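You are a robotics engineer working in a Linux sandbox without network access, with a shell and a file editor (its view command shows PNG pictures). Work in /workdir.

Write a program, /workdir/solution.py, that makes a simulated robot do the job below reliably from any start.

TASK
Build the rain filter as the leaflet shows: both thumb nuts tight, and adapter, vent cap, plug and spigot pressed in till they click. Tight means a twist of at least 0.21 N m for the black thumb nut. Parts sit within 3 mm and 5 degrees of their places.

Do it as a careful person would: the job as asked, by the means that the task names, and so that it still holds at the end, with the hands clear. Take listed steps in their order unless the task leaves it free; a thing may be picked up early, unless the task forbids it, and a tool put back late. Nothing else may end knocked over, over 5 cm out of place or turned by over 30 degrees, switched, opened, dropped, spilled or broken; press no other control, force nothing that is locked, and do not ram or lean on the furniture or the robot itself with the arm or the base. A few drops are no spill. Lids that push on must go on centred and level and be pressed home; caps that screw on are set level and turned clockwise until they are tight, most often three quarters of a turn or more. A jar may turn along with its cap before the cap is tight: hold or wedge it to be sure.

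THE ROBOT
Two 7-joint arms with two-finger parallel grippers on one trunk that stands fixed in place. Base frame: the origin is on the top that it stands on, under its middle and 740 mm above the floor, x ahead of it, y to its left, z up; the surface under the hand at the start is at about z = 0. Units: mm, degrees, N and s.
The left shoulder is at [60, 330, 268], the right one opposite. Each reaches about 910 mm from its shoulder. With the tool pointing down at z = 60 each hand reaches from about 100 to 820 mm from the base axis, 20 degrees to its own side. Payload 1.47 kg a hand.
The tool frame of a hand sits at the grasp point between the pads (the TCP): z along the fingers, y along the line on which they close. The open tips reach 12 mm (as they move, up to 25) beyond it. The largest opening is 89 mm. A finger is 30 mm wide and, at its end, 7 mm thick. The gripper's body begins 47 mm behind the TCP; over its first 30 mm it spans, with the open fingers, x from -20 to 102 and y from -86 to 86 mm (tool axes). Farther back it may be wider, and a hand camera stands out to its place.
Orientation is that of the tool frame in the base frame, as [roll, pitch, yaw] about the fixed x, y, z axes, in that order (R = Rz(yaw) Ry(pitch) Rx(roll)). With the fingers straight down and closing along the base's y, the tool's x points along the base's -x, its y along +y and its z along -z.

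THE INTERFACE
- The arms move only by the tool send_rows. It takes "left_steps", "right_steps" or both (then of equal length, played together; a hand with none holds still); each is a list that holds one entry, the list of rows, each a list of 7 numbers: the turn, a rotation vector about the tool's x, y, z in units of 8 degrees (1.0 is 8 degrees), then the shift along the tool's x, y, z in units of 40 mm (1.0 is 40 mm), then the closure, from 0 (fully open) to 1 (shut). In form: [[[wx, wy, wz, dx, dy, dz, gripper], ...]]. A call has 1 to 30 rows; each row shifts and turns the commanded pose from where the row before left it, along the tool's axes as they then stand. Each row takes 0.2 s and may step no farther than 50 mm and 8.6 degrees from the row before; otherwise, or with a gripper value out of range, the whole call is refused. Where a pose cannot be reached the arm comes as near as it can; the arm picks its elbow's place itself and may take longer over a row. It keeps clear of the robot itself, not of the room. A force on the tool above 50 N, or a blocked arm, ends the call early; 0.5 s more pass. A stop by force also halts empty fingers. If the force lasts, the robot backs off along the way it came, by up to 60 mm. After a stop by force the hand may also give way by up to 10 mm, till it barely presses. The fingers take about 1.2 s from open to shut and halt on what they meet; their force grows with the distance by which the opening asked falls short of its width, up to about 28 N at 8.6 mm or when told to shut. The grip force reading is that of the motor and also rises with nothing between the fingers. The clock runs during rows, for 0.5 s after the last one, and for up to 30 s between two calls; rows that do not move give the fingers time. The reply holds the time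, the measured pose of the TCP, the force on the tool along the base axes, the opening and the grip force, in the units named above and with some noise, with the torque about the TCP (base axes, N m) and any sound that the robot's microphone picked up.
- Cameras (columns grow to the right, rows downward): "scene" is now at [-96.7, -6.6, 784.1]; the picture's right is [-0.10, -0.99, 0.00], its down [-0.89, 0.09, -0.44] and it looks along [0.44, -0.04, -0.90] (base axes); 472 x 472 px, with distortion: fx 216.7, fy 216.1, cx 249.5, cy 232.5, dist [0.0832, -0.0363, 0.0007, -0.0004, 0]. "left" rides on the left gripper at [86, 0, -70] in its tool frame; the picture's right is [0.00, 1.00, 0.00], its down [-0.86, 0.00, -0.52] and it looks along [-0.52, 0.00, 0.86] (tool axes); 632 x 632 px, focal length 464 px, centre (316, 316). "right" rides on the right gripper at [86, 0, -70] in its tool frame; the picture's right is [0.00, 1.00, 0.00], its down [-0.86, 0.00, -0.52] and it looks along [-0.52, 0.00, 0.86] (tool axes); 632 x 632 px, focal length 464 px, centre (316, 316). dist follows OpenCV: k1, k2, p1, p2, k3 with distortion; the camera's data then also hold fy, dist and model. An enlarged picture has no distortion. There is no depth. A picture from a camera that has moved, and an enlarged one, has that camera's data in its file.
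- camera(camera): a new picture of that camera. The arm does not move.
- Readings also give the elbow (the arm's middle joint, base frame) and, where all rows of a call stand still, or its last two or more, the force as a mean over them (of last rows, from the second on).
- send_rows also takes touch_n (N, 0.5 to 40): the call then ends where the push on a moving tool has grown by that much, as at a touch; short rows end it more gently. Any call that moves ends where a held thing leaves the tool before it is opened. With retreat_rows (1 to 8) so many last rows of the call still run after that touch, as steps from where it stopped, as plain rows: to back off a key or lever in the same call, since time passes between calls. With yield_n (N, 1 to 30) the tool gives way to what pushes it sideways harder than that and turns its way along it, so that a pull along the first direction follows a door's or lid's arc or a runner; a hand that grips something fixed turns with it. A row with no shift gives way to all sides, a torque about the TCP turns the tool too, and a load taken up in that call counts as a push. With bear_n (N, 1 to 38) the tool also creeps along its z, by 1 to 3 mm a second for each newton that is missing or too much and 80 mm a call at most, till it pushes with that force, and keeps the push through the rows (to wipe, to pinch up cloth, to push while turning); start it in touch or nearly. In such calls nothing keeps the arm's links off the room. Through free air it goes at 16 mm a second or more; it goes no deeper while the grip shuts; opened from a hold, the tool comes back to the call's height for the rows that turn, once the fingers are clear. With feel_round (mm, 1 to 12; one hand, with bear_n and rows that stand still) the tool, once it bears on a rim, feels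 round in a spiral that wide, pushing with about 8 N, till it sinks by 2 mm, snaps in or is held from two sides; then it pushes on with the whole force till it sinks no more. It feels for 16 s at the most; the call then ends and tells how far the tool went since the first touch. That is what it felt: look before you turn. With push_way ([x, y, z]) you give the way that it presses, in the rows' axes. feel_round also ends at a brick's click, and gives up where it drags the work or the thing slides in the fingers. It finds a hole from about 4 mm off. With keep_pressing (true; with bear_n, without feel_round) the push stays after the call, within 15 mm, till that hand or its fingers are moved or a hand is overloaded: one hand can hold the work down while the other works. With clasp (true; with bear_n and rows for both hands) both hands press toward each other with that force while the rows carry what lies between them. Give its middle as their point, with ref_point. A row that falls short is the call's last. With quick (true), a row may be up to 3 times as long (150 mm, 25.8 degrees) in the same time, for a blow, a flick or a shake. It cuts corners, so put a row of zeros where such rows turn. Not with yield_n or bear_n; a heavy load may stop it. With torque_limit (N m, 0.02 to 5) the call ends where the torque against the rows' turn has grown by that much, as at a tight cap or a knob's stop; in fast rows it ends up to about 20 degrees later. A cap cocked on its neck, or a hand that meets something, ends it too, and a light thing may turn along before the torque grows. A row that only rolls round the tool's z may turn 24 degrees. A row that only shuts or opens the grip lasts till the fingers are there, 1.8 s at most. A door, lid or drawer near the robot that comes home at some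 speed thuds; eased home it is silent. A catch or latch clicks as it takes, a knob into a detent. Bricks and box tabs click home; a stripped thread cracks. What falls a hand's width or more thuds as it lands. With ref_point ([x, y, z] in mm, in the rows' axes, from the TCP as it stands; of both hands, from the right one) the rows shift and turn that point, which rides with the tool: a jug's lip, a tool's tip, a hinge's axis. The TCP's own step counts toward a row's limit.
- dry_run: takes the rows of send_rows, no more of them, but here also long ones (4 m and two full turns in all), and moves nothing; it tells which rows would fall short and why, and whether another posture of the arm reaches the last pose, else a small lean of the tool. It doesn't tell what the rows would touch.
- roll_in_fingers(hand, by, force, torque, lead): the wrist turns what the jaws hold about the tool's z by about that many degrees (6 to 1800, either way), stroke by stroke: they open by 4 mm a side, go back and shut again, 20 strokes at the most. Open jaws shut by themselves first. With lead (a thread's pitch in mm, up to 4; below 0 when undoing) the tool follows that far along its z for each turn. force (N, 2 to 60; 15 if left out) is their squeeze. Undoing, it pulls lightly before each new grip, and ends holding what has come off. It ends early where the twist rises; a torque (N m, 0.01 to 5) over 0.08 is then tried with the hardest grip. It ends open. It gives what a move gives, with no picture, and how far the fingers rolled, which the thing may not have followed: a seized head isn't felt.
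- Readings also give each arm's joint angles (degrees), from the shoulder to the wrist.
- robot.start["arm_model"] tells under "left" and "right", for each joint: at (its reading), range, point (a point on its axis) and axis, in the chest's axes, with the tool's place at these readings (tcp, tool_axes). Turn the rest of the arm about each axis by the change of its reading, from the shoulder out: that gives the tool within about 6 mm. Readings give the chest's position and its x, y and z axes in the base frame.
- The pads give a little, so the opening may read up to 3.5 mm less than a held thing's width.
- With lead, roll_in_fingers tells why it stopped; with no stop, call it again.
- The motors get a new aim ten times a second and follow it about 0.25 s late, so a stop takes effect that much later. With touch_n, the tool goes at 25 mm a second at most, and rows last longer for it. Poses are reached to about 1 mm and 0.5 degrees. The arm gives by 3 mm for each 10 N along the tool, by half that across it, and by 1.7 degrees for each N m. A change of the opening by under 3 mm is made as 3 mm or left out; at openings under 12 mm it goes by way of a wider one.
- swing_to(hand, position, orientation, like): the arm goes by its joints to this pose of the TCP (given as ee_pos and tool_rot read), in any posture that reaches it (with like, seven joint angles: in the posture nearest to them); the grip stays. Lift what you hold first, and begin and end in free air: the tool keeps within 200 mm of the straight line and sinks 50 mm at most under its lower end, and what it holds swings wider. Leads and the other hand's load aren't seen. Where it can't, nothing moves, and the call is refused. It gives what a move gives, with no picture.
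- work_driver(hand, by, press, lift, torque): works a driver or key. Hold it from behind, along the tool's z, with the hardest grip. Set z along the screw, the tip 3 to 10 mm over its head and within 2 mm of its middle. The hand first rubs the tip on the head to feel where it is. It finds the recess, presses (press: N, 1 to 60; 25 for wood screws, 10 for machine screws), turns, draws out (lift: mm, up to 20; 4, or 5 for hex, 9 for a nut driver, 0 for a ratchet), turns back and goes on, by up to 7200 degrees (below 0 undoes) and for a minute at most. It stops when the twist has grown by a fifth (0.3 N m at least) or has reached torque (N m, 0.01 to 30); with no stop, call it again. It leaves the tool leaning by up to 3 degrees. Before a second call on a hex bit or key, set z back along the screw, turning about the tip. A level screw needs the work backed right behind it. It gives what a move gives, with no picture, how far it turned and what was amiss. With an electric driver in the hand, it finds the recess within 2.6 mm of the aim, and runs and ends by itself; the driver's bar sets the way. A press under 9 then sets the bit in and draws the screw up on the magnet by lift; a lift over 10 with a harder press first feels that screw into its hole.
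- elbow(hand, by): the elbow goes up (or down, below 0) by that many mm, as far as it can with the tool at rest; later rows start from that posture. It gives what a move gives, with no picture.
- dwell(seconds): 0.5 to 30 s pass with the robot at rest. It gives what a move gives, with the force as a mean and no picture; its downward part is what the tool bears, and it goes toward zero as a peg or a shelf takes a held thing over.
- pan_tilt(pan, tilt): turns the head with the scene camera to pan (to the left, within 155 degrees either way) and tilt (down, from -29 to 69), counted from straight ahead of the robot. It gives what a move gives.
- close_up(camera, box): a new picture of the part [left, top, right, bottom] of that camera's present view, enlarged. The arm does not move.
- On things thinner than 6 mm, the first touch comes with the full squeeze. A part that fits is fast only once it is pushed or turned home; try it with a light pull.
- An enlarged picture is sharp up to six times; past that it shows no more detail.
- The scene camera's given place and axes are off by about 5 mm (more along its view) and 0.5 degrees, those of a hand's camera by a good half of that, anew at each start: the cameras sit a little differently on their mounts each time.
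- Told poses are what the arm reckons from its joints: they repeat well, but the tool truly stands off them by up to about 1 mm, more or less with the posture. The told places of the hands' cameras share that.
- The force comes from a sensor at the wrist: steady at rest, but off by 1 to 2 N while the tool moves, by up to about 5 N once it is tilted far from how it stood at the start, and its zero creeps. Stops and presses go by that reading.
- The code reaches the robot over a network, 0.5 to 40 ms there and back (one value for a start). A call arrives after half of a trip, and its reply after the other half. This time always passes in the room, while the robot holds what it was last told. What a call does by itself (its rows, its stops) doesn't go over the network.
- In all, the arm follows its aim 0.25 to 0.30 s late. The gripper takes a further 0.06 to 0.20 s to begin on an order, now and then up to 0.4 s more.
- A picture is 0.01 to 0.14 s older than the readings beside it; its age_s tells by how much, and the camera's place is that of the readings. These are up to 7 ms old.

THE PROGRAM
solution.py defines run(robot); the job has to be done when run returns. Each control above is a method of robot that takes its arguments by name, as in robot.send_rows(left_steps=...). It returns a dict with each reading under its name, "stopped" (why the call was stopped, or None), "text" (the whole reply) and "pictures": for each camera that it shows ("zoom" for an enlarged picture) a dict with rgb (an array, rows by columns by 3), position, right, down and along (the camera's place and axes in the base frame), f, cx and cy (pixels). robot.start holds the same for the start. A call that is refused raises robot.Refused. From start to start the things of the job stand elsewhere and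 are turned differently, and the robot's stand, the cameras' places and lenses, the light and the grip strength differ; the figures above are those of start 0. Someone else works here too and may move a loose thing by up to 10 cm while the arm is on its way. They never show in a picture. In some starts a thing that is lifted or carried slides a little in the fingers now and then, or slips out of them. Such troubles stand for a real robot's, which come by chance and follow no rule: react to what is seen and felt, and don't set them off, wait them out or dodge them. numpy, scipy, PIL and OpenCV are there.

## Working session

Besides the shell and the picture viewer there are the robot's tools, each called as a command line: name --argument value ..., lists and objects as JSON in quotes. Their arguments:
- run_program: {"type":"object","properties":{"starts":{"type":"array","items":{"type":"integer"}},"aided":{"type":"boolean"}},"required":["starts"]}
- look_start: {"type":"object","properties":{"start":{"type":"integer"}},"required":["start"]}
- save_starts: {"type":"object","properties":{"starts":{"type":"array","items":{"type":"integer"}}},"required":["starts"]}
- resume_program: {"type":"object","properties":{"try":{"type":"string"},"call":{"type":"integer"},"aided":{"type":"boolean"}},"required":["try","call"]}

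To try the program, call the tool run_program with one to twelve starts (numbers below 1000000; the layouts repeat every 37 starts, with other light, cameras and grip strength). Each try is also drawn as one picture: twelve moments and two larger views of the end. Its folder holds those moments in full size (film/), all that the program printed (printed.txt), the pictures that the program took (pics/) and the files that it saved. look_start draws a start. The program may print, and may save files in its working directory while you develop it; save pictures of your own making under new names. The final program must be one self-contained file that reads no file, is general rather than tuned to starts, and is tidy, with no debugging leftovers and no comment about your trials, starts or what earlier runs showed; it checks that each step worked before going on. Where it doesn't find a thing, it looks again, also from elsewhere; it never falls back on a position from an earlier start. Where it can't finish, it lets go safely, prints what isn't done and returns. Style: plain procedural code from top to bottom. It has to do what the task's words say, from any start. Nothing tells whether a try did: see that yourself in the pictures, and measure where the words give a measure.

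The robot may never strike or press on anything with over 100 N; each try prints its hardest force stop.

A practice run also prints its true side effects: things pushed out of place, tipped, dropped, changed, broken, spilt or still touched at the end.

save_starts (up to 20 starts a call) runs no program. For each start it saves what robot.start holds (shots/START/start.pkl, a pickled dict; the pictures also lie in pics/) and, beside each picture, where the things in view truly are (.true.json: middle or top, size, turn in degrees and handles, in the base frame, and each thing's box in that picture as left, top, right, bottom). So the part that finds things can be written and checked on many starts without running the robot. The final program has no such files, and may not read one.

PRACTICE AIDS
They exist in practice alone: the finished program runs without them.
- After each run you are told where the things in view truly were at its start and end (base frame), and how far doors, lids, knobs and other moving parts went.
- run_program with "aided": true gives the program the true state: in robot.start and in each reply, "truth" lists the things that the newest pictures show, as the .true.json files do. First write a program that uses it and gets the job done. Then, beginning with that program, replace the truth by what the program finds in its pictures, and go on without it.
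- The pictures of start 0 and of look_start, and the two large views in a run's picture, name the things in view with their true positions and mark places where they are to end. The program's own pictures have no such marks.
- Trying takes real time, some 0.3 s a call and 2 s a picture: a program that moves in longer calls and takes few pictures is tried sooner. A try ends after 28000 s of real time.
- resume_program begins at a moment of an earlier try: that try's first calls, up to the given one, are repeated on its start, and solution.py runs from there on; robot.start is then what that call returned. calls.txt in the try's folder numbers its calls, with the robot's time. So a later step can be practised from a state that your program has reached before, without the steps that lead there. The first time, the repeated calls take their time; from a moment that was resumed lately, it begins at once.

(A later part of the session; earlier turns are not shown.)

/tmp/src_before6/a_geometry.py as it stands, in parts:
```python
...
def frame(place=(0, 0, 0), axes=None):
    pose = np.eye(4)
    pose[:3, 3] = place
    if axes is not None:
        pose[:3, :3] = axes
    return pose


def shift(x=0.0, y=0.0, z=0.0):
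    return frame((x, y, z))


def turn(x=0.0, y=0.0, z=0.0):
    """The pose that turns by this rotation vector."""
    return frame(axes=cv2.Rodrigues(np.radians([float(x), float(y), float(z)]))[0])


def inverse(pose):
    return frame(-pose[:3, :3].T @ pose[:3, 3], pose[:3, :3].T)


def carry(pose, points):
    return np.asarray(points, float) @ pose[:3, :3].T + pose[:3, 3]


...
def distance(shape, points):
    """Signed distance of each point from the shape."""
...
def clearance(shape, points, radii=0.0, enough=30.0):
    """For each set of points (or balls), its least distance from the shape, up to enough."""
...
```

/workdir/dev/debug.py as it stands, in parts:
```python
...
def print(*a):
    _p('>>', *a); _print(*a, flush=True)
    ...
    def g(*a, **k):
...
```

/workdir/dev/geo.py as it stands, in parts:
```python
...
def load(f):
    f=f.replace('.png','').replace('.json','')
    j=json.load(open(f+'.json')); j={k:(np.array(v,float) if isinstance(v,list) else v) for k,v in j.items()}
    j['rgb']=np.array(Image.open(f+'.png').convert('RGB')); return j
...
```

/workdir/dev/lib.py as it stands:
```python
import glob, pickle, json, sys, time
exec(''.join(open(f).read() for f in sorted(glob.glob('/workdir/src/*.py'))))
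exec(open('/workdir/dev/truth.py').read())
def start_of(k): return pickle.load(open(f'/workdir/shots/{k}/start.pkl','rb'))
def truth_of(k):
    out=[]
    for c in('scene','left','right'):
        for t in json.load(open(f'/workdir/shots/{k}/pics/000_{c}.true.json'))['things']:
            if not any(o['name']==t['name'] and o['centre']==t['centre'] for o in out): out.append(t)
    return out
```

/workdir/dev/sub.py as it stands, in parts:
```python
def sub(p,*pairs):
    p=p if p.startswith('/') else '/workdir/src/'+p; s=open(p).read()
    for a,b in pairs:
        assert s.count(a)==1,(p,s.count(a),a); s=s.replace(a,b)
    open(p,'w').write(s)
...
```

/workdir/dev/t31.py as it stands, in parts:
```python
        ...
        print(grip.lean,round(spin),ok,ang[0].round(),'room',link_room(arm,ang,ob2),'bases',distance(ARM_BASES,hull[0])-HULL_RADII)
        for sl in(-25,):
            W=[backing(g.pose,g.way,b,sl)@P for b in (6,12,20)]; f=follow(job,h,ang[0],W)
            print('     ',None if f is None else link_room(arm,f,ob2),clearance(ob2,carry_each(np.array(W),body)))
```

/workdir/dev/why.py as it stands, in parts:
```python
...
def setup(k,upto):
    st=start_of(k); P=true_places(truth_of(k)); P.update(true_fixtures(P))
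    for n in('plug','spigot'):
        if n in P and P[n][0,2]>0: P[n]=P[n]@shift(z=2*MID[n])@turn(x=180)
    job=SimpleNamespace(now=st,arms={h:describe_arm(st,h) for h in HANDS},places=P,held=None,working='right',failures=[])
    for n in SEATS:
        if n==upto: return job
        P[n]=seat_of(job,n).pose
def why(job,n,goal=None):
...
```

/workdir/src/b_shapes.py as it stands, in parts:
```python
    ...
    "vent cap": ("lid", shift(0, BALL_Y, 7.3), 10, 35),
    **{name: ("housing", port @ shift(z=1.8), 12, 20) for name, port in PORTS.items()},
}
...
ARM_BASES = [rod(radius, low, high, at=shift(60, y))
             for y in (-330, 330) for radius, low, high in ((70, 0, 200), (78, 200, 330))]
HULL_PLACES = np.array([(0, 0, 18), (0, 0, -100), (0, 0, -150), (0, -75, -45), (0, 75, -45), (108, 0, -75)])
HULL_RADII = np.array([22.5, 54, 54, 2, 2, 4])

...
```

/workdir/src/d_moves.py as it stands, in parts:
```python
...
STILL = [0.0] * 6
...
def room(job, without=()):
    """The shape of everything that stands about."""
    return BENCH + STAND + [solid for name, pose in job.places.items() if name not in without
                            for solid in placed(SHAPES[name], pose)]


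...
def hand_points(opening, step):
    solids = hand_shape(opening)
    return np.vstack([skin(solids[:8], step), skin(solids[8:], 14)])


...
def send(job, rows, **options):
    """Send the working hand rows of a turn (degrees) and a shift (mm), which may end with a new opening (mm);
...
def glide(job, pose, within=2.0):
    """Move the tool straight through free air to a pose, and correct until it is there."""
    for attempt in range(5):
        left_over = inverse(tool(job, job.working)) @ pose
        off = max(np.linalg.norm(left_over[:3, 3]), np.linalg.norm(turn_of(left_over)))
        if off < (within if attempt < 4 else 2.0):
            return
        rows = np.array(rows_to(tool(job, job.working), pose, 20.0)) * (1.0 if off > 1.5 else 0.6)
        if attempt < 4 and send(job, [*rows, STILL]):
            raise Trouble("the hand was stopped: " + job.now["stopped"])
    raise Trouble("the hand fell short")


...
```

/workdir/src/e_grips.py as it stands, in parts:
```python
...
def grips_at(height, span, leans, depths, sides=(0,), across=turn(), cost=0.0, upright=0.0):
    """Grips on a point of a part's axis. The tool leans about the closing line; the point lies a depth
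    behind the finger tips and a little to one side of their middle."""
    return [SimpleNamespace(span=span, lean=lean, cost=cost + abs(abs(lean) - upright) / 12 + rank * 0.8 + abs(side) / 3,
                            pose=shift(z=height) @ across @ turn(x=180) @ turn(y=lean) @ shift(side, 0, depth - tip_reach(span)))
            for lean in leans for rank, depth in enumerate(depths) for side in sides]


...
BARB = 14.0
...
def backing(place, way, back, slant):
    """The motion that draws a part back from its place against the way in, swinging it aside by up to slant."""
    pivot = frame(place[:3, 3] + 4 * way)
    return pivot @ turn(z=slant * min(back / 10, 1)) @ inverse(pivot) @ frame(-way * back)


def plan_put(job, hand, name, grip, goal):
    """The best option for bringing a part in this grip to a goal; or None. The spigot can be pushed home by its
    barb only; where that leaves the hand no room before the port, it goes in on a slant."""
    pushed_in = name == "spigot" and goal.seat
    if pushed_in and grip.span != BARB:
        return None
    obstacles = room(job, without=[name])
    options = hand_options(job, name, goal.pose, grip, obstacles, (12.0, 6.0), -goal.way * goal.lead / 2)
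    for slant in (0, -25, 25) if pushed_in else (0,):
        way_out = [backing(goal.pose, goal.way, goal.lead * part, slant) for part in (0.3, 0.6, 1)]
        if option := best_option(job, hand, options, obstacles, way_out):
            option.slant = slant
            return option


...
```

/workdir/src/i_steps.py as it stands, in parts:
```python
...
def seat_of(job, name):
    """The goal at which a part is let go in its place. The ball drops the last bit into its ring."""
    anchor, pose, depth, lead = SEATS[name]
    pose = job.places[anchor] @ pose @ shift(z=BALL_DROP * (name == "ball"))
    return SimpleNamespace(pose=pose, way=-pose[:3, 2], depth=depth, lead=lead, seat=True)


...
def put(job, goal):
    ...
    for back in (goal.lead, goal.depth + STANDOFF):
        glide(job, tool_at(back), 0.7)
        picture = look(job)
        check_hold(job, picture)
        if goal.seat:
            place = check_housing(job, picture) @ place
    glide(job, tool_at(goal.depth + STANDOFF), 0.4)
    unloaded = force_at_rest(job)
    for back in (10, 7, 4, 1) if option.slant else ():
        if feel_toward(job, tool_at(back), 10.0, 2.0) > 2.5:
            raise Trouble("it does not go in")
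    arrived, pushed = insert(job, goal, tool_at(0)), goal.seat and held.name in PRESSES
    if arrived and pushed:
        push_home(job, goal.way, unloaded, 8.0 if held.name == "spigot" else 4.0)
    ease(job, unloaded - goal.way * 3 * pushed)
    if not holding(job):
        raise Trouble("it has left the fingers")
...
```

```bash
cd /workdir && head -20 runs/021_start0/debug.txt | cut -c1-200; grep -A100 "MOUNT vent" runs/021_start0/debug.txt | cut -c1-220
```

```text
[12 19s]   calibrated right True [ 90.6  -2.7 -72.7]
[29 39s]   calibrated left True [ 88.1   2.2 -77.6]
[35 44s]   fixture housing 0.76 5.4s (array([259.5, -60.3,   0. ]), np.float64(0.0))
[35 44s]   fixture lid 0.57 0.6s (array([389.3, -58.5,  50. ]), np.float64(-0.0))
[35 44s]   fixture rack 0.62 0.4s (array([364.1, 201.5,   0. ]), np.float64(0.3))
[35 44s]   fixture board 0.65 0.5s (array([ 304.5, -328. ,    0. ]), np.float64(0.1))
[35 44s]   fixture leaflet 0.76 0.8s (array([513. , -34.5,   0. ]), np.float64(8.7))
[66 90s]   find ball n=9 0.84 0.6s at [ 391.5 -267.2   26. ] err [-0.5  0.8 -0. ] tilt 0/0
[66 90s]   find basket n=9 0.59 1.0s at [115.9 -90.7  36. ] err [-0.1  1.3 -0. ] tilt 0/0
[66 90s]   find coarse screen n=9 0.84 0.9s at [365.4 158.9  44. ] err [ 0.4  0.9 -0. ] tilt 0/0
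[66 90s]   find fine screen n=9 0.52 0.9s at [365.3 242.8  44. ] err [0.3 0.8 0. ] tilt 0/0
[66 90s]   find weir plate n=9 0.34 7.2s at [364.8 200.5  44. ] err [-0.2  0.5  0. ] tilt 0/0
[66 90s]   find plug n=9 0.59 1.4s at [ 241.5 -290.8   25. ] err [-0.5  1.2 -0. ] tilt 90/90
[66 90s]   find spigot n=9 0.58 1.8s at [ 306.7 -316.6   20.9] err [-0.3  1.4 -0.1] tilt 90/90
[66 90s]   find first nut n=9 0.56 0.8s at [ 510.  -346.5    8. ] err [-0.   0.5  0. ] tilt 0/0
[66 90s]   find second nut n=9 0.56 0.8s at [190.4 -84.4   8. ] err [0.4 0.6 0. ] tilt 0/0
[66 90s]   find adapter n=9 0.63 7.5s at [127.5 223.3  21.5] err [ 0.5  0.3 -0.5] tilt 0/0
[66 90s]   find vent cap n=9 0.36 11.0s at [ -18.6 -318.8   11.9] err [ -63.6 -146.8    1.9] tilt 90/0
[66 90s] == MOUNT basket
[66 90s]   plan basket left lean 0 span 56 open 78 cost 4.7 staged False 1.0s
[522 796s] == MOUNT vent cap
[522 796s]   !! plan_fetch: no hand can take it
[522 796s] >> vent cap: no hand can take it
[522 796s]   search vent cap
[531 816s]   find vent cap n=2 0.48 3.9s at [ 428.6 -124.5   63. ] err [383.6  47.5  53. ] tilt 95/0
[531 816s]   plan vent cap right lean -25 span 24 open 46 cost 11.5 staged False 5.2s
[540 837s]   find vent cap n=1 0.27 4.3s NONE
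[540 837s]   !! take: it is not where it was
[540 837s] >> vent cap: it is not where it was
[540 837s]   search vent cap
[546 847s]   find vent cap n=2 0.27 1.7s NONE
[549 854s]   find vent cap n=3 0.37 3.1s at [ 183.9 -289.7   11.8] err [ 138.9 -117.7    1.8] tilt 90/0
[549 854s]   plan vent cap right lean 50 span 24 open 46 cost 16.6 staged True 13.6s
[554 877s]   find vent cap n=1 0.27 3.8s NONE
[554 877s]   !! take: it is not where it was
[554 877s] >> vent cap: it is not where it was
[554 877s]   search vent cap
[560 888s]   find vent cap n=2 0.35 7.0s at [ 255.9 -220.8   13.6] err [210.9 -48.8   3.6] tilt 78/0
[560 888s]   plan plug right lean -115 span 26 open 39 cost 8.2 staged True 9.0s
[565 911s]   find plug n=1 0.81 0.1s at [ 240.3 -291.9   25. ] err [-1.7  0.1 -0. ] tilt 90/90
[567 912s]   find plug n=2 0.78 0.2s at [ 240.2 -291.9   25. ] err [-1.8  0.1 -0. ] tilt 90/90
[569 915s]   feel short 0.1 F [0.1 0.5 1. ] 
[572 918s]   took w=26.0 at [ 240.2 -291.9   95.4] err [-0.8  0.1 -0.6] tilt 90/90
[576 923s]   hold [0.7 0.1 0.1] at [179.3  98.9  50.5] err [ 0.3 -0.1 -0.5] tilt 90/90
[579 926s]   hold [0.7 0.  0.1] at [179.2  98.4  27. ] err [ 1.2 -0.6  0. ] tilt 90/90
[585 933s]   feel short 4.3 F [-0.1  0.1  1.1] 
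[587 936s]   !! plan_fetch: no hand can take it
[587 936s] >> vent cap: no hand can take it
[587 936s]   search vent cap
[596 956s]   find vent cap n=2 0.52 3.4s at [446.   28.3  60.9] err [401.  200.3  50.9] tilt 95/0
[596 956s]   plan vent cap left lean -25 span 24 open 46 cost 12.4 staged False 8.2s
[608 987s]   find vent cap n=1 0.36 4.1s at [355.  -80.9  62.2] err [310.   91.1  52.2] tilt 2/0
[608 987s]   !! take: it lies otherwise than it seemed to
[608 987s] >> vent cap: it lies otherwise than it seemed to
[608 987s]   plan vent cap left lean 0 span 24 open 46 cost 2.2 staged False 0.2s
[615 1000s]   find vent cap n=1 0.46 1.1s at [331.5 274.2  15.1] err [286.5 446.2   5.1] tilt 27/0
[615 1000s]   !! take: it lies otherwise than it seemed to
[615 1000s] >> vent cap: it lies otherwise than it seemed to
[615 1000s]   plan vent cap left lean 12 span 24 open 46 cost 5.4 staged False 0.9s
[620 1007s]   find vent cap n=1 0.45 0.3s at [117.  -20.9   8.5] err [ 72.  151.1  -1.5] tilt 7/0
[620 1007s]   !! take: it lies otherwise than it seemed to
[620 1007s] >> vent cap: it lies otherwise than it seemed to
[620 1007s]   plan vent cap left lean 0 span 24 open 46 cost 3.2 staged False 0.2s
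[625 1015s]   find vent cap n=1 0.29 4.6s at [ 29.3 170.1  11.8] err [-15.7 342.1   1.8] tilt 90/0
[625 1015s]   !! take: it lies otherwise than it seemed to
[625 1015s] >> vent cap: it lies otherwise than it seemed to
[625 1015s]   plan vent cap right lean -25 span 24 open 46 cost 17.7 staged False 10.4s
[632 1044s]   !! take: no free way for the right arm
[632 1044s] >> vent cap: no free way for the right arm
[632 1044s]   plan vent cap left lean 65 span 24 open 46 cost 18.6 staged False 10.0s
[640 1081s]   find vent cap n=1 0.40 4.3s at [450.2 107.2  12.2] err [405.2 279.2   2.2] tilt 170/0
[640 1081s]   !! take: it lies otherwise than it seemed to
[640 1081s] >> vent cap: it lies otherwise than it seemed to
[640 1081s]   plan vent cap right lean -115 span 24 open 37 cost 23.2 staged True 26.3s
[659 1140s]   find vent cap n=1 0.27 2.2s NONE
[659 1140s]   !! take: it is not where it was
[659 1140s] >> vent cap: it is not where it was
[659 1140s]   search vent cap
[666 1152s]   find vent cap n=2 0.47 0.6s at [260.   99.3  11.1] err [215.  271.3   1.1] tilt 6/0
[666 1152s]   plan vent cap right lean -12 span 24 open 46 cost 8.8 staged False 3.1s
[671 1162s]   find vent cap n=1 0.27 3.8s NONE
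[671 1162s]   !! take: it is not where it was
[671 1162s] >> vent cap: it is not where it was
[671 1162s]   search vent cap
[678 1175s]   find vent cap n=2 0.34 7.3s at [ 352.5 -184.3   11.6] err [307.5 -12.3   1.6] tilt 83/0
[678 1175s]   plan vent cap right lean 80 span 24 open 31 cost 22.7 staged False 4.6s
[683 1194s]   find vent cap n=1 0.35 4.3s at [ 394.1 -109.2   64.2] err [349.1  62.8  54.2] tilt 30/0
[683 1194s]   !! take: it lies otherwise than it seemed to
[683 1194s] >> vent cap: it lies otherwise than it seemed to
[683 1194s]   plan vent cap right lean 0 span 24 open 46 cost 4.2 staged False 0.3s
[686 1203s]   find vent cap n=1 0.43 5.7s at [216.  142.2  11.9] err [171.  314.2   1.9] tilt 90/0
[686 1203s]   !! take: it lies otherwise than it seemed to
[686 1203s] >> vent cap: it lies otherwise than it seemed to
[686 1203s]   !! mount: the vent cap could not be fitted
[686 1203s] >> giving up: the vent cap could not be fitted
[690 1217s] >> not done: vent cap, plug, spigot
[690 1217s] END
```

```bash
cd /workdir && python3 dev/calls.py 021_start16 569 580 | cut -c1-260; python3 - <<'EOF'
import pickle
f=open('/workdir/runs/021_start16/log.pkl','rb')
while True:
    n,name,a,r=pickle.load(f)
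    if n in (573,574,575): print(n,name,a if name!='send_rows' else '',r.get('text',r))
    if n>580: break
EOF
```

```text
569 848 l 5r [0. 0. 0.] [-12.2  -0.1 -68.9] g5  | [488.3  71.1 100.6] F [-0.4  1.6  0.4] T [-0.22, -0.08, 0.04] w 14.3 24.2  
570 852 l swing_to  | [350.2 423.4 217.6] F [-1.1  3.  -0.2] T [-0.36, -0.17, 0.2] w 14.3 23.9  
571 853 l swing_to  | [163.5 404.5 302.6] F [ 0.8  3.1 -1.1] T [-0.31, 0.0, -0.3] w 14.3 23.6  
572 856 l swing_to  | [146.6 396.9 107.9] F [-0.7  3.3 -0.6] T [-0.35, -0.09, 0.14] w 14.3 24.1  
573 swing_to {'refused': 'it found no way there; nothing moved'}
574 856 l 2r [ 0.1 -0.  -0. ] [1.1 6.8 6.1] g5  | [146.6 397.3 100.5] F [-0.6  3.  -0.9] T [-0.35, -0.08, 0.14] w 14.3 24.7  
575 857 l 2r [ 0.  -0.1 -0. ] [1.1 7.8 7.3] g5  | [146.6 397.3 100.5] F [-0.7  3.1 -0.9] T [-0.36, -0.08, 0.14] w 14.3 24.3  
576 858 l 2r [ 0.  -0.1 -0. ] [1.1 7.8 7.3] g5  | [146.6 397.3 100.5] F [-0.7  2.8 -0.7] T [-0.31, -0.09, 0.15] w 14.3 23.7  
577 859 l 2r [ 0.  -0.1 -0. ] [1.1 7.8 7.3] g5  | [146.6 397.3 100.5] F [-0.9  2.7 -0.8] T [-0.3, -0.11, 0.16] w 14.3 24.1  
578 859 l 2r [ 0.  -0.1 -0. ] [1.1 7.8 7.3] g5  | [146.6 397.3 100.5] F [-1.   3.  -0.7] T [-0.33, -0.11, 0.18] w 14.3 23.9  
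579 swing_to {'refused': 'it found no way there; nothing moved'}
580 860 l 2r [ 0. -0. -0.] [0.8 5.1 4.8] g5  | [146.6 397.3 100.5] F [-0.6  2.8 -0.6] T [-0.3, -0.08, 0.13] w 14.3 24.3  
573 swing_to {'hand': 'left', 'position': [146.7292077329754, 396.8833972163644, 72.09098729320976], 'like': [-66.30125230790132, -12.485281143793602, 3.9778049285822275, 164.78517996046807, 13.260758697776717, 72.81201918398241, 87.26319560990828], 'orientation': [-134.59226126093685, 7.2314692571578485, 162.24990035768354]} {'refused': 'it found no way there; nothing moved'}
574 send_rows  time_s: 856.5
left_ee_pos: [146.6, 397.3, 100.5]
left_tool_rot: [-134.6, 7.0, 162.2]
left_force: [-0.6, 3.0, -0.9]
left_ft_torque: [-0.35, -0.08, 0.14]
left_grip_width: 14.3
left_grasp_force: 24.7
left_joint angles: [-62.6, -18.6, -0.3, 163.7, 11.6, 79.9, 89.7]
left_elbow: [39.7, 291.0, 562.0]
right_ee_pos: [-257.1, -513.6, 391.5]
right_tool_rot: [-180.0, -0.1, -150.0]
right_force: [-0.1, -0.5, 0.3]
right_ft_torque: [0.05, 0.01, 0.01]
right_grip_width: 25.5
right_grasp_force: 0.1
right_joint angles: [-144.7, -20.3, -4.1, 110.3, -1.4, 89.9, 1.5]
right_elbow: [100.9, -296.1, 561.0]
left joints allow a turn about the tool's z of: [340.0, -90.0]
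chest position: [0.1, 0.0, 268.0]
chest axes: [[1.0, 0.0, 0.0], [0.0, 1.0, 0.0], [0.0, 0.0, 1.0]]
head pan, tilt: [43.5, 60.5]
575 send_rows  time_s: 857.2
left_ee_pos: [146.6, 397.3, 100.5]
left_tool_rot: [-134.6, 7.0, 162.2]
left_force: [-0.7, 3.1, -0.9]
left_ft_torque: [-0.36, -0.08, 0.14]
left_grip_width: 14.3
left_grasp_force: 24.3
left_joint angles: [-62.6, -18.7, -0.3, 163.7, 11.6, 79.9, 89.7]
left_elbow: [39.7, 291.0, 562.0]
left hand out of reach, approached as far as the arm can: row 1 (row 1: the arm would meet the robot's body; short by 11.0 mm and 0.0 degrees)
right_ee_pos: [-257.1, -513.6, 391.5]
right_tool_rot: [-180.0, -0.1, -150.0]
right_force: [0.1, -0.6, 0.7]
right_ft_torque: [0.07, 0.04, 0.01]
right_grip_width: 25.5
right_grasp_force: 0.0
right_joint angles: [-144.7, -20.3, -4.1, 110.3, -1.4, 89.9, 1.5]
right_elbow: [100.9, -296.1, 561.0]
left joints allow a turn about the tool's z of: [340.0, -90.0]
chest position: [0.1, 0.0, 268.0]
chest axes: [[1.0, 0.0, 0.0], [0.0, 1.0, 0.0], [0.0, 0.0, 1.0]]
head pan, tilt: [43.5, 60.5]
```

```bash
cd /workdir && cat dev/probe.py; cat dev/t30.py | head -50; ls runs/020_start4 runs/019_start3 runs/018_start4 runs/017_start25; head -c 1500 runs/020_start4/printed.txt
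```

```text
def run(robot):
    st=robot.start
    job=SimpleNamespace(robot=robot,now=st,arms={h:describe_arm(st,h) for h in HANDS},places={},held={},working='right',closure={'left':0.,'right':0.})
    h='left'; park(job,'right')
    B=np.array([60,-330.]); first=True
    for bearing in(50,100):
      d=np.array([np.cos(np.radians(bearing)),np.sin(np.radians(bearing))])
      for rel in(180,135,90,0):
        R=turn(z=bearing+rel)@turn(x=180)
        T0=shift(*(B+d*230),260)@R
        a,c=reach(job,h,T0[None],room(job))
        if not np.isfinite(c[0]): print(bearing,rel,'none'); continue
        try: travel(job,h,a[0])
        except Trouble as t: print(t); continue
        out=[]
        for z in(15,45,90,160):
            T1=T0.copy(); T1[2,3]=z; T2=T1.copy(); T2[:2,3]=B+d*62
            rows=rows_to(tool(job,h),T1,500)[:1]+rows_to(T1,T2,6.01)
            r=job.robot.dry_run(left_steps=[[[*(np.array(x)/(8,8,8,40,40,40)).tolist(),0.5] for x in rows]])
            if first: print(r['text'][:900]); first=False
            print(bearing,rel,z,len(rows),r['text'][:170].replace('\n',' '))
exec(open('/workdir/dev/states.py').read())
from scipy.optimize import differential_evolution
arms,rows=pickle.load(open('/workdir/dev/probe_rows.pkl','rb'))
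arm=arms['right']; S=[]
for c,P,ang,oang,why in rows:
    B=link_balls(arm,ang)[0]; L=arm['ball_link']; Rr=arm['ball_radius']
    if c==(0,0) or 'body' not in why or (distance(STAND,B[L>1])-Rr[L>1]).min()<45 or P[2,3]>150: continue
    S.append((c,26,P))
n0=len(S)
for h,span,P in pickle.load(open('/workdir/dev/probe_b.pkl','rb')): S.append(((60,330) if h=='left' else (60,-330),span,P))
C=np.array([s[0] for s in S]); O=np.array([s[1] for s in S]); P=np.array([s[2] for s in S]); print(n0,len(S))
def gaps(p):
    a,z1,D1,z2,D2,y3,z3,D3,x4,z4,D4,z5,D5=p
    pts=[(0*O,s*(O/2+a),z1+0*O,D1) for s in(-1,1)]+[(0*O,0*O,z2+0*O,D2)]+[(0*O,s*y3+0*O,z3+0*O,D3) for s in(-1,1)]+[(x4+0*O,0*O,z4+0*O,D4),(0*O,0*O,z5+0*O,D5)]
    return np.array([np.linalg.norm((np.einsum('nij,jn->ni',P[:,:3,:3],np.array(q[:3]))+P[:,:3,3])[:,:2]-C,axis=1)-q[3] for q in pts]).T
def cost(p):
    g=gaps(p).min(1); w=np.where(np.arange(len(g))<n0,3,1.2)
    return np.log1p((g/w)**2).sum()
r=differential_evolution(cost,[(-13,15),(-10,25),(80,115),(-110,-50),(90,140),(0,70),(-70,-10),(60,120),(70,110),(-100,-55),(60,110),(-200,-110),(90,130)],seed=0,maxiter=500,popsize=14,tol=1e-4)
print(r.x,r.fun); g=gaps(r.x)
for j in range(g.shape[1]): print(j,np.sort(g.min(1)[g.argmin(1)==j]).round(0))
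runs/017_start25:
calls.txt
debug.txt
film
film.png
log.pkl
printed.txt
solution.py
states.pkl

runs/018_start4:
calls.txt
debug.txt
film
film.png
log.pkl
pics
printed.txt
probe.pkl
solution.py
states.pkl

runs/019_start3:
calls.txt
debug.txt
film
film.png
log.pkl
printed.txt
solution.py
states.pkl

runs/020_start4:
calls.txt
debug.txt
film
film.png
log.pkl
pics
printed.txt
probe.pkl
solution.py
states.pkl
```

```bash
cd /workdir && cat > dev/t32.py <<'EOF'
exec(open('/workdir/dev/why.py').read())
job=setup(16,'spigot'); g=seat_of(job,'spigot'); ob=room(job,without=['spigot']); h='left'; arm=job.arms[h]
body=hand_points(14,4)
P0=g.pose
res=[]
for lean,depth in((90,8),(90,4),(85,5),(80,4),(75,2.5),(70,1)):
  grip=grips_at(23.5,BARB,(lean,),(depth,),(15.3,))[0]
  for back in(0,2,4,6,9,12,14,17,20):
    best=None
    for spin in range(0,360,5):
      P=P0@turn(z=spin)@grip.pose
      if P[2,2]>-0.12 or P[1,2]>-0.3: continue
      for sl in range(0,-min(46,5*back+1),-2):
        pivot=frame(P0[:3,3]+4*g.way); W=pivot@turn(z=sl)@inverse(pivot)@frame(-g.way*back)@P
        hull=carry(W,HULL_PLACES); b=distance(ARM_BASES,hull)-HULL_RADII
        m=[b[0]-9.3,b[1:].min()-8]
        if min(m)<-3 or (best and min(m)<best[0]): continue
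        m.append(clearance(ob,carry(W,body))-3)
        if best is None or min(m)>best[0]: best=(min(m),round(np.degrees(np.arctan2(-P[1,2],-P[2,2]))),sl,np.round(m,1))
    print(lean,depth,back,best)
EOF
OMP_NUM_THREADS=1 python3 dev/t32.py
```

```text
90 8 0 (np.float64(0.30399627685546804), 40, 0, array([ 0.3,  5.6, 14.8]))
90 8 2 (np.float64(1.417308044433593), 25, -10, array([ 1.4,  3.2, 14. ]))
90 8 4 (np.float64(3.476817321777343), 25, -18, array([3.5, 3.8, 5.9]))
90 8 6 (np.float64(3.085887145996093), 30, -20, array([3.1, 4.7, 4.4]))
90 8 9 (np.float64(1.9694137573242188), 30, -22, array([2.3, 2. , 4.6]))
90 8 12 (np.float64(0.2812835693359368), 35, -22, array([0.3, 4.3, 2.4]))
90 8 14 (np.float64(0.5596038818359368), 35, -24, array([0.6, 3.4, 1.1]))
90 8 17 (np.float64(0.5293914794921868), 35, -26, array([0.5, 2.1, 0.7]))
90 8 20 (np.float32(0.24087238), 35, -28, array([0.8, 1.3, 0.2]))
90 4 0 (np.float64(1.1220428466796868), 50, 0, array([ 1.1, 19.9,  8.2]))
90 4 2 (np.float64(2.6881896972656243), 45, -10, array([ 2.7, 20.4,  4.1]))
90 4 4 (np.float64(4.39215087890625), 25, -18, array([4.6, 4.4, 5.7]))
90 4 6 (np.float32(3.565792), 30, -20, array([4.5, 5.6, 3.6]))
90 4 9 (np.float64(3.0799102783203125), 30, -22, array([3.8, 3.1, 3.7]))
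90 4 12 (np.float64(2.049052429199218), 35, -22, array([2. , 5.7, 3.5]))
90 4 14 (np.float64(2.414164733886718), 35, -24, array([2.4, 5. , 2.7]))
90 4 17 (np.float32(2.3967047), 35, -26, array([2.5, 3.8, 2.4]))
90 4 20 (np.float32(1.7838712), 35, -28, array([2.9, 3.1, 1.8]))
85 5 0 (np.float64(0.536875915527343), 70, 0, array([ 0.5, 26.1,  1.4]))
85 5 2 (np.float64(1.7680007934570305), 50, -10, array([ 1.8, 18.8,  6.2]))
85 5 4 (np.float64(5.0444900512695305), 35, -20, array([5. , 6.3, 5.4]))
85 5 6 (np.float32(4.3188224), 35, -22, array([4.9, 5.1, 4.3]))
85 5 9 (np.float64(3.5030136108398438), 35, -24, array([4.3, 3.5, 3.9]))
85 5 12 (np.float64(2.3110885620117188), 35, -26, array([4. , 2.3, 3.5]))
85 5 14 (np.float64(2.1670150756835938), 35, -28, array([4.6, 2.2, 2.5]))
85 5 17 (np.float64(1.8344802856445312), 35, -30, array([4.9, 1.8, 2.1]))
85 5 20 (np.float32(1.1665025), 35, -32, array([5.6, 2. , 1.2]))
80 4 0 (np.float64(0.2930023193359368), 80, 0, array([ 0.3, 20.8,  4.9]))
80 4 2 (np.float64(1.4958374023437493), 55, -10, array([ 1.5, 18.6,  3.6]))
80 4 4 (np.float64(4.799876403808593), 45, -20, array([ 4.8, 12.4,  5.4]))
80 4 6 (np.float32(4.7968025), 40, -24, array([5.9, 7.2, 4.8]))
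80 4 9 (np.float64(4.036196899414062), 40, -24, array([4. , 5.3, 7.5]))
80 4 12 (np.float64(3.768252563476562), 40, -26, array([3.8, 4.9, 5.4]))
80 4 14 (np.float64(2.6526443481445305), 40, -26, array([2.7, 3.8, 7.2]))
80 4 17 (np.float64(2.8325378417968743), 40, -28, array([2.8, 4. , 4.9]))
80 4 20 (np.float32(2.5865364), 40, -30, array([3.4, 4.6, 2.6]))
75 2.5 0 (np.float64(-0.00950317382812571), 80, 0, array([-0. , 12.3, 10.5]))
75 2.5 2 (np.float64(1.2541152954101555), 70, -10, array([ 1.3, 30.8,  3.3]))
75 2.5 4 (np.float64(4.602770996093749), 45, -20, array([ 4.6,  7.9, 10.9]))
75 2.5 6 (np.float64(5.760424804687499), 45, -24, array([5.8, 9.7, 7.9]))
75 2.5 9 (np.float64(5.3515884399414055), 45, -26, array([5.4, 9.8, 6.6]))
75 2.5 12 (np.float64(5.264170837402343), 45, -28, array([ 5.3, 10.4,  5.3]))
75 2.5 14 (np.float64(4.229411315917968), 45, -28, array([4.2, 9.5, 6. ]))
75 2.5 17 (np.float64(5.182579040527344), 40, -32, array([6.5, 5.2, 6.5]))
75 2.5 20 (np.float64(4.236991882324219), 40, -32, array([5.3, 4.2, 9. ]))
70 1 0 (np.float64(-0.4570587158203132), 80, 0, array([-0.5,  3.8, 10.1]))
70 1 2 (np.float64(0.864054870605468), 80, -10, array([ 0.9, 29.5,  2.9]))
70 1 4 (np.float64(4.298358154296874), 55, -20, array([ 4.3, 16.6,  6.7]))
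70 1 6 (np.float64(6.852030944824218), 45, -26, array([6.9, 7.5, 8.9]))
70 1 9 (np.float64(6.6241409301757805), 45, -28, array([6.6, 8.2, 7.4]))
70 1 12 (np.float32(5.950899), 45, -30, array([6.7, 9.4, 6. ]))
70 1 14 (np.float64(5.7965545654296875), 40, -34, array([9.4, 5.8, 7.5]))
70 1 17 (np.float32(6.0893974), 40, -36, array([10.3,  7.8,  6.1]))
70 1 20 (np.float64(7.288124084472656), 40, -36, array([9.3, 7.3, 8.5]))
```

```bash
cd /workdir && cat > /tmp/e.py <<'EOF'
exec(open('dev/sub.py').read())
sub('b_shapes.py',("HULL_RADII = np.array([22.5, 54, 54, 2, 2, 4])","HULL_RADII = np.array([23.6, 54, 54, 2, 2, 4])"))
sub('e_grips.py',("slant * min(back / 10, 1)","slant * min(back / 7, 1)"),("(0, -25, 25) if","(0, -27, 27) if"))
sub('i_steps.py',("for back in (10, 7, 4, 1) if","for back in (7, 5, 3, 1) if"))
sub('d_moves.py',("""        if attempt < 4 and send(job, [*rows, STILL]):
""","""        if attempt < 4 and send(job, [*rows, STILL]) and (job.held or "left the tool" not in job.now["stopped"]):
"""))
EOF
python3 /tmp/e.py && dev/both.sh dev/plan_all.py 16 34 25 33; sed -i 's/for sl in(-25,)/for sl in(-27,)/' dev/t31.py;  OMP_NUM_THREADS=1 python3 dev/t31.py
```

```text
16 440 23s spig:r90/5STAGED [spigot no hand reaches it!!]
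25 -360 14s [press plug l1.2/5]
34 440 23s spig:l90/5STAGED [spigot no hand reaches it!!]
33 -360 16s plug*spigot:r80/3STAGED [press plug l1.2/5]
90 30 [False] [-56. -48.   0. 177.  17.  73. 115.] room [22.] bases [ 8.5  7.  16.6 26.6 86.2  0.5]
      [12.5  8.2  2.5] [ 3.3  3.6 10.8]
90 45 [ True] [-63. -20.  -1. 171.  19.  72. 103.] room [8.5] bases [ 8.5 24.  46.5 28.2 86.9 19.4]
      [-5.6 -7.3 -4.2] [-1.3 -2.2 -0.8]
90 30 [False] [-57. -48.  -0. 177.  17.  73. 115.] room [21.3] bases [ 9.   8.  17.8 26.5 87.4  2. ]
      [13.3  9.2  3.7] [2.5 2.8 9.9]
90 45 [ True] [-63. -20.  -1. 171.  19.  72. 103.] room [9.1] bases [ 9.1 25.6 47.8 28.6 88.6 21.5]
      [-4.4 -5.9 -2.9] [-2.1 -3.1 -2.1]
80 45 [ True] [-73. -24.  -1. 175.  22.  72.  96.] room [8.5] bases [ 8.5 10.9 31.8 17.2 80.4  9.2]
      [11.8  8.6  8.6] [4.1 0.3 7. ]
80 60 [ True] [-77.  -1.  -0. 164.  22.  76.  91.] room [8.5] bases [ 8.5 26.4 60.8 25.8 75.8 20.4]
      [ -8.1 -13.7  -6.6] [-2.4 -2.4 -2.4]
80 75 [ True] [-79.  18.   1. 154.  21.  82.  90.] room [8.5] bases [ 8.5 36.4 76.2 39.  66.4 27.5]
      [-23.3 -29.8 -22.8] [-7.6 -9.6 -6.2]
70 45 [False] [-85. -26.  -1. 177.  24.  74.  87.] room [-2.1] bases [ 7.7 -3.1 19.   5.7 72.5 -0.7]
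      [12.8 12.4  8.3] [16.3 13.1 18.2]
70 60 [ True] [-86.  -1.  -0. 167.  24.  75.  86.] room [6.4] bases [ 7.7 12.7 45.7 14.6 67.4  6.4]
      [13.1 12.4  8.3] [0.7 0.7 1.1]
70 75 [ True] [-88.  18.   1. 157.  22.  81.  87.] room [7.7] bases [ 7.7 22.8 61.1 28.5 57.4 11. ]
      [ 6.1 -0.9  6.2] [-8.1 -9.  -5.8]
60 75 [ True] [-98.  18.   1. 159.  23.  80.  84.] room [-3.7] bases [ 6.2  8.7 45.8 17.2 47.5 -3.7]
      [12.5 12.   8. ] [ 4.7 -0.5  5.2]
```

```bash
cd /workdir && cat > /tmp/e.py <<'EOF'
exec(open('dev/sub.py').read())
sub('b_shapes.py',("port @ shift(z=1.8), 12, 20)","port @ shift(z=1.8), 10, 17)"))
sub('e_grips.py',("(0, -27, 27) if","(0, -25, 25) if"))
EOF
python3 /tmp/e.py && dev/both.sh dev/plan_all.py 16 34 25 33; sed -i 's/for sl in(-27,)/for sl in(-25,)/; s/(6,12,20)/(3,5,7,10,13,17)/' dev/t31.py;  OMP_NUM_THREADS=1 python3 dev/t31.py | grep -A1 "^80 45"; OMP_NUM_THREADS=1 python3 dev/mkresume.py 021_start16 spigot
```

```text
16 440 22s spig:r90/5STAGED [spigot no hand reaches it!!]
25 -360 13s [press plug l1.2/5]
34 440 22s spig:l90/5STAGED [spigot no hand reaches it!!]
33 -360 15s plug*spigot:r80/3STAGED [press plug l1.2/5]
80 45 [ True] [-73. -24.  -1. 175.  22.  72.  96.] room [8.5] bases [ 8.5 10.9 31.8 17.2 80.4  9.2]
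      [ 9.1 11.   8.9 11.1 10.6  8.3] [19.7 13.2  0.6  3.3  6.   9.7]
1818 solution.py
resume 021_start16 at call 510
```

```bash
cd /workdir && cat > /tmp/e.py <<'EOF'
exec(open('dev/sub.py').read())
sub('e_grips.py',("slant * min(back / 7, 1)","slant * np.sqrt(min(back / 14, 1))"))
sub('i_steps.py',("for back in (7, 5, 3, 1) if","for back in (12, 8, 5, 2) if"))
EOF
python3 /tmp/e.py; OMP_NUM_THREADS=1 python3 dev/t31.py | grep -A1 "^80 45"; OMP_NUM_THREADS=1 python3 dev/mkresume.py 021_start16 spigot
```

```text
80 45 [ True] [-73. -24.  -1. 175.  22.  72.  96.] room [8.5] bases [ 8.5 10.9 31.8 17.2 80.4  9.2]
      [9.5 9.5 9.5 9.6 9.9 8.3] [18.6 15.8 14.2 11.5  8.2  9.7]
1818 solution.py
resume 021_start16 at call 510
```

resume_program --try "021_start16" --call 510 --aided true

```text
start 16: the program ran to its end; ended at 1068 s after 241 calls; force stops 0; side effects: none; picture: runs/022_start16/film.png
truly, at the start (base frame, mm): weir plate middle [365.0, 700.0, 44.0], turned -90.0 degrees; coarse screen middle [365.0, 658.0, 44.0], turned -90.0 degrees; fine screen middle [365.0, 742.0, 44.0], turned -90.0 degrees; leaf basket middle [57.0, 610.0, 36.0], turned -15.0 degrees; float ball middle [476.0, 376.0, 18.0], turned -4.0 degrees; filter lid middle [390.0, 440.0, 64.0], turned -90.0 degrees; black thumb nut middle [76.0, 101.0, 8.0], turned 128.0 degrees; black thumb nut middle [466.0, 171.0, 8.0], turned 86.0 degrees; downspout adapter middle [247.0, 683.0, 22.0], turned -152.0 degrees; vent cap middle [311.0, 49.0, 10.0], turned -140.0 degrees; drain plug middle [306.0, 167.0, 21.0], turned -95.0 degrees; hose spigot middle [239.0, 168.0, 21.0], turned -95.0 degrees; brass thumb nut middle [250.0, -185.0, 113.0], turned -90.0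 degrees; cracked roller middle [245.0, -50.0, 20.0], turned -90.0 degrees; steel roller middle [250.0, -185.0, 78.0], turned 90.0 degrees; nylon roller middle [250.0, -185.0, 44.0], turned 90.0 degrees
truly, at the end (base frame, mm): filter lid middle [259.0, 440.0, 109.0], turned -90.0 degrees; black thumb nut middle [260.0, 302.0, 108.0], turned 114.0 degrees; vent cap middle [260.0, 358.0, 110.0], turned -82.0 degrees; hose spigot middle [185.0, 358.0, 60.0], turned -90.0 degrees
spigot: it does not go in
spigot: it does not go in
spigot: it does not go in
backing off: the hand fell short
spigot: it has slid in the fingers
spigot: it does not go in
spigot: it does not go in
spigot: it does not go in
spigot: this grip does not suit its place
```

```bash
cd /workdir && cut -c1-200 runs/022_start16/debug.txt
```

```text
[510 746s] == MOUNT spigot
[510 746s]   plan spigot right lean 90 span 14.0 open 21 cost 4.7 staged True 11.6s
[520 775s]   find spigot n=1 0.58 0.1s at [238.7 167.6  20.9] err [-0.3 -0.4 -0.1] tilt 90/90
[522 777s]   find spigot n=2 0.55 0.3s at [238.8 167.7  20.9] err [-0.2 -0.3 -0.1] tilt 90/90
[523 779s]   feel short -0.1 F [-0.3 -0.3  0.1] 
[526 782s]   took w=14.7 at [239.1 167.8  90.4] err [ 0.1 -1.2 -0.6] tilt 90/90
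[529 786s]   hold [0.4 0.1 0. ] at [460.1  60.8  51. ] err [ 0.1 -0.2  0. ] tilt 90/90
[532 789s]   hold [0.4 0.  0. ] at [460.7  60.5  28.2] err [-0.3  0.5  0.2] tilt 90/90
[538 797s]   feel short 4.3 F [ 0.2 -0.8  0.6] 
[540 799s]   plan spigot left lean 80 span 14.0 open 36 cost 10.3 staged False 3.8s
[556 829s]   find spigot n=1 0.61 0.1s at [461.2  57.4  12.8] err [ 0.2  0.4 -0.2] tilt 90/90
[558 830s]   find spigot n=2 0.58 0.2s at [461.2  57.4  12.8] err [ 0.2  0.4 -0.2] tilt 90/90
[563 837s]   feel short -0.5 F [-0.4  1.4  0.4] 
[566 840s]   took w=14.3 at [461.9  57.7  82.6] err [0.9 0.7 0.6] tilt 90/90
[575 849s]   hold [0.5 0.  0.1] at [169.6 373.5  60.4] err [-0.4  0.5  0.4] tilt 90/89
[575 849s]   housing 0.34 [260.1 440.    0.2] 0.05
[580 853s]   hold [0.5 0.  0. ] at [169.6 373.5  60.3] err [-0.4  0.5  0.3] tilt 90/89
[580 853s]   housing 0.36 [260.2 440.    0.1] 0.06
[586 860s]   feel short -0.5 F [-0.8  3.3 -1. ] 
[587 861s]   feel short 3.1 F [-1.5  3.  -0.5] 
[587 861s]   !! put: it does not go in
[587 861s] >> spigot: it does not go in
[592 866s]   hold [0.5 0.  0. ] at [169.9 372.5  60.3] err [-0.1  0.5  0.3] tilt 90/90
[592 866s]   housing 0.35 [260.1 439.9   0.1] 0.06
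[593 866s]   hold [0.5 0.  0. ] at [169.9 372.6  60.3] err [-0.1  0.6  0.3] tilt 90/90
[593 866s]   housing 0.35 [260. 440.  -0.] 0.06
[599 873s]   feel short -0.1 F [-0.5  3.3 -1.2] 
[600 874s]   feel short 4.9 F [-0.4  3.1 -1.2] 
[600 874s]   !! put: it does not go in
[600 874s] >> spigot: it does not go in
[607 881s]   hold [0.5 0.  0. ] at [170.  372.7  59.7] err [-0.  -0.3 -0.3] tilt 90/90
[607 881s]   housing 0.36 [260.  440.   -0.1] 0.06
[608 881s]   hold [0.5 0.  0. ] at [170.  372.7  59.7] err [-0.  -0.3 -0.3] tilt 90/90
[608 881s]   housing 0.35 [260.1 440.   -0.1] 0.06
[611 885s]   feel short 0.6 F [-0.9  3.3 -0.7] 
[612 886s]   feel short 4.5 F [-1.2  3.4 -0.7] 
[612 886s]   !! put: it does not go in
[612 886s] >> spigot: it does not go in
[616 889s] >> backing off: the hand fell short
[621 897s]   !! check_hold: it has slid in the fingers
[621 897s]   !! put: it has slid in the fingers
[621 897s] >> spigot: it has slid in the fingers
[626 910s]   hold [0.4 0.1 0. ] at [460.3  60.4  65. ] err [-0.7  1.4  1. ] tilt 0/3
[631 914s]   hold [0.4 0.1 0. ] at [460.5  59.6  41.1] err [-1.5  1.6  1.1] tilt 0/3
[637 922s]   feel short 5.3 F [-0.6  4.3 -0.5] 
[639 924s]   plan spigot left lean 80 span 14.0 open 36 cost 38.2 staged False 3.0s
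[645 935s]   find spigot n=1 0.56 0.1s at [462.   60.6  26.9] err [-0.   0.6 -0.1] tilt 0/0
[647 937s]   find spigot n=2 0.52 0.2s at [462.   60.7  27. ] err [-0.   0.7 -0. ] tilt 0/0
[648 939s]   feel short -0.4 F [ 0.3  4.1 -1.4] 
[651 942s]   took w=14.7 at [461.5  60.3  96.5] err [-0.5  0.3 -0.5] tilt 0/1
[658 953s]   hold [0.5 0.  0. ] at [169.8 372.2  59.4] err [-0.2  0.2 -0.6] tilt 90/91
[658 953s]   housing 0.38 [260.1 440.   -0. ] 0.05
[659 953s]   hold [0.5 0.  0.1] at [169.8 372.2  59.4] err [-0.2  0.2 -0.6] tilt 90/91
[659 953s]   housing 0.37 [260.  440.1  -0.1] 0.06
[665 960s]   feel short 0.4 F [-1.3  2.6 -0.7] 
[666 961s]   feel short 1.6 F [-2.   1.9 -0.3] 
[667 962s]   feel short 5.9 F [-1.6  1.3  0. ] 
[667 962s]   !! put: it does not go in
[667 962s] >> spigot: it does not go in
[672 968s]   hold [0.5 0.1 0.1] at [169.9 372.9  59.2] err [-0.1  0.9  0.2] tilt 90/90
[672 968s]   housing 0.34 [260.  439.9  -0.1] 0.05
[675 971s]   hold [0.5 0.  0.1] at [170.  373.   59.4] err [-0.   1.   0.4] tilt 90/90
[675 971s]   housing 0.35 [260.2 440.1  -0. ] 0.06
[681 978s]   feel short -0.0 F [-0.9  3.6 -0.6] 
[682 979s]   feel short 4.0 F [-1.   3.1 -0.5] 
[682 979s]   !! put: it does not go in
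[682 979s] >> spigot: it does not go in
[687 984s]   hold [0.5 0.  0.1] at [170.1 372.3  59.4] err [0.1 0.3 0.4] tilt 90/90
[687 984s]   housing 0.38 [260.1 439.9  -0.1] 0.06
[688 984s]   hold [0.5 0.  0. ] at [170.1 372.3  59.4] err [0.1 0.3 0.4] tilt 90/90
[688 984s]   housing 0.36 [260.1 439.8  -0.1] 0.07
[692 990s]   feel short -0.3 F [-0.7  3.1 -0.6] 
[693 991s]   feel short 3.3 F [-0.7  3.2 -0.6] 
[693 991s]   !! put: it does not go in
[693 991s] >> spigot: it does not go in
[694 992s]   !! put: this grip does not suit its place
[694 992s] >> spigot: this grip does not suit its place
[702 1006s]   hold [0.4 0.  0.1] at [461.1  60.6  64.8] err [-0.9  0.6 -0.2] tilt 0/0
[705 1009s]   hold [0.4 0.  0.1] at [461.6  60.   42.3] err [-0.4  1.  -0.7] tilt 0/0
[708 1014s]   feel short 3.6 F [0.6 4.1 0.1] 
[710 1017s]   plan spigot left lean 80 span 14.0 open 36 cost 50.2 staged False 2.9s
[713 1022s]   find spigot n=1 0.53 0.1s at [461.2  61.   26.9] err [-0.8  1.  -0.1] tilt 0/0
[716 1024s]   find spigot n=2 0.51 0.2s at [461.2  61.   26.9] err [-0.8  1.  -0.1] tilt 0/0
[721 1030s]   feel short -0.2 F [-0.1  4.2 -0.7] 
[724 1033s]   took w=15.0 at [461.2  60.2  96.7] err [ 0.2  0.2 -0.3] tilt 1/1
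[731 1043s]   hold [0.5 0.1 0.1] at [169.7 372.2  60.2] err [-0.3  0.2  0.2] tilt 90/90
[731 1043s]   housing 0.36 [260.4 439.8   0.1] 0.06
[732 1043s]   hold [0.5 0.  0. ] at [169.7 372.2  60.2] err [-0.3  0.2  0.2] tilt 90/90
[732 1043s]   housing 0.35 [260.1 439.7  -0.1] 0.05
[738 1051s]   feel short -0.2 F [-2.8  1.8 -0.3] 
[739 1052s]   feel short 0.4 F [-2.   0.6  0.8] 
[740 1053s]   feel short 0.8 F [-2.8  3.5  1.9] 
[741 1054s]   feel short -2.6 F [-2.7  0.   0.6] 
[742 1056s]   feel short 3.9 F [-2.9  4.   0.1] 
[745 1059s]   PUSH clicked True F [-25.4   2.4   6.3] 
[751 1068s] END
```

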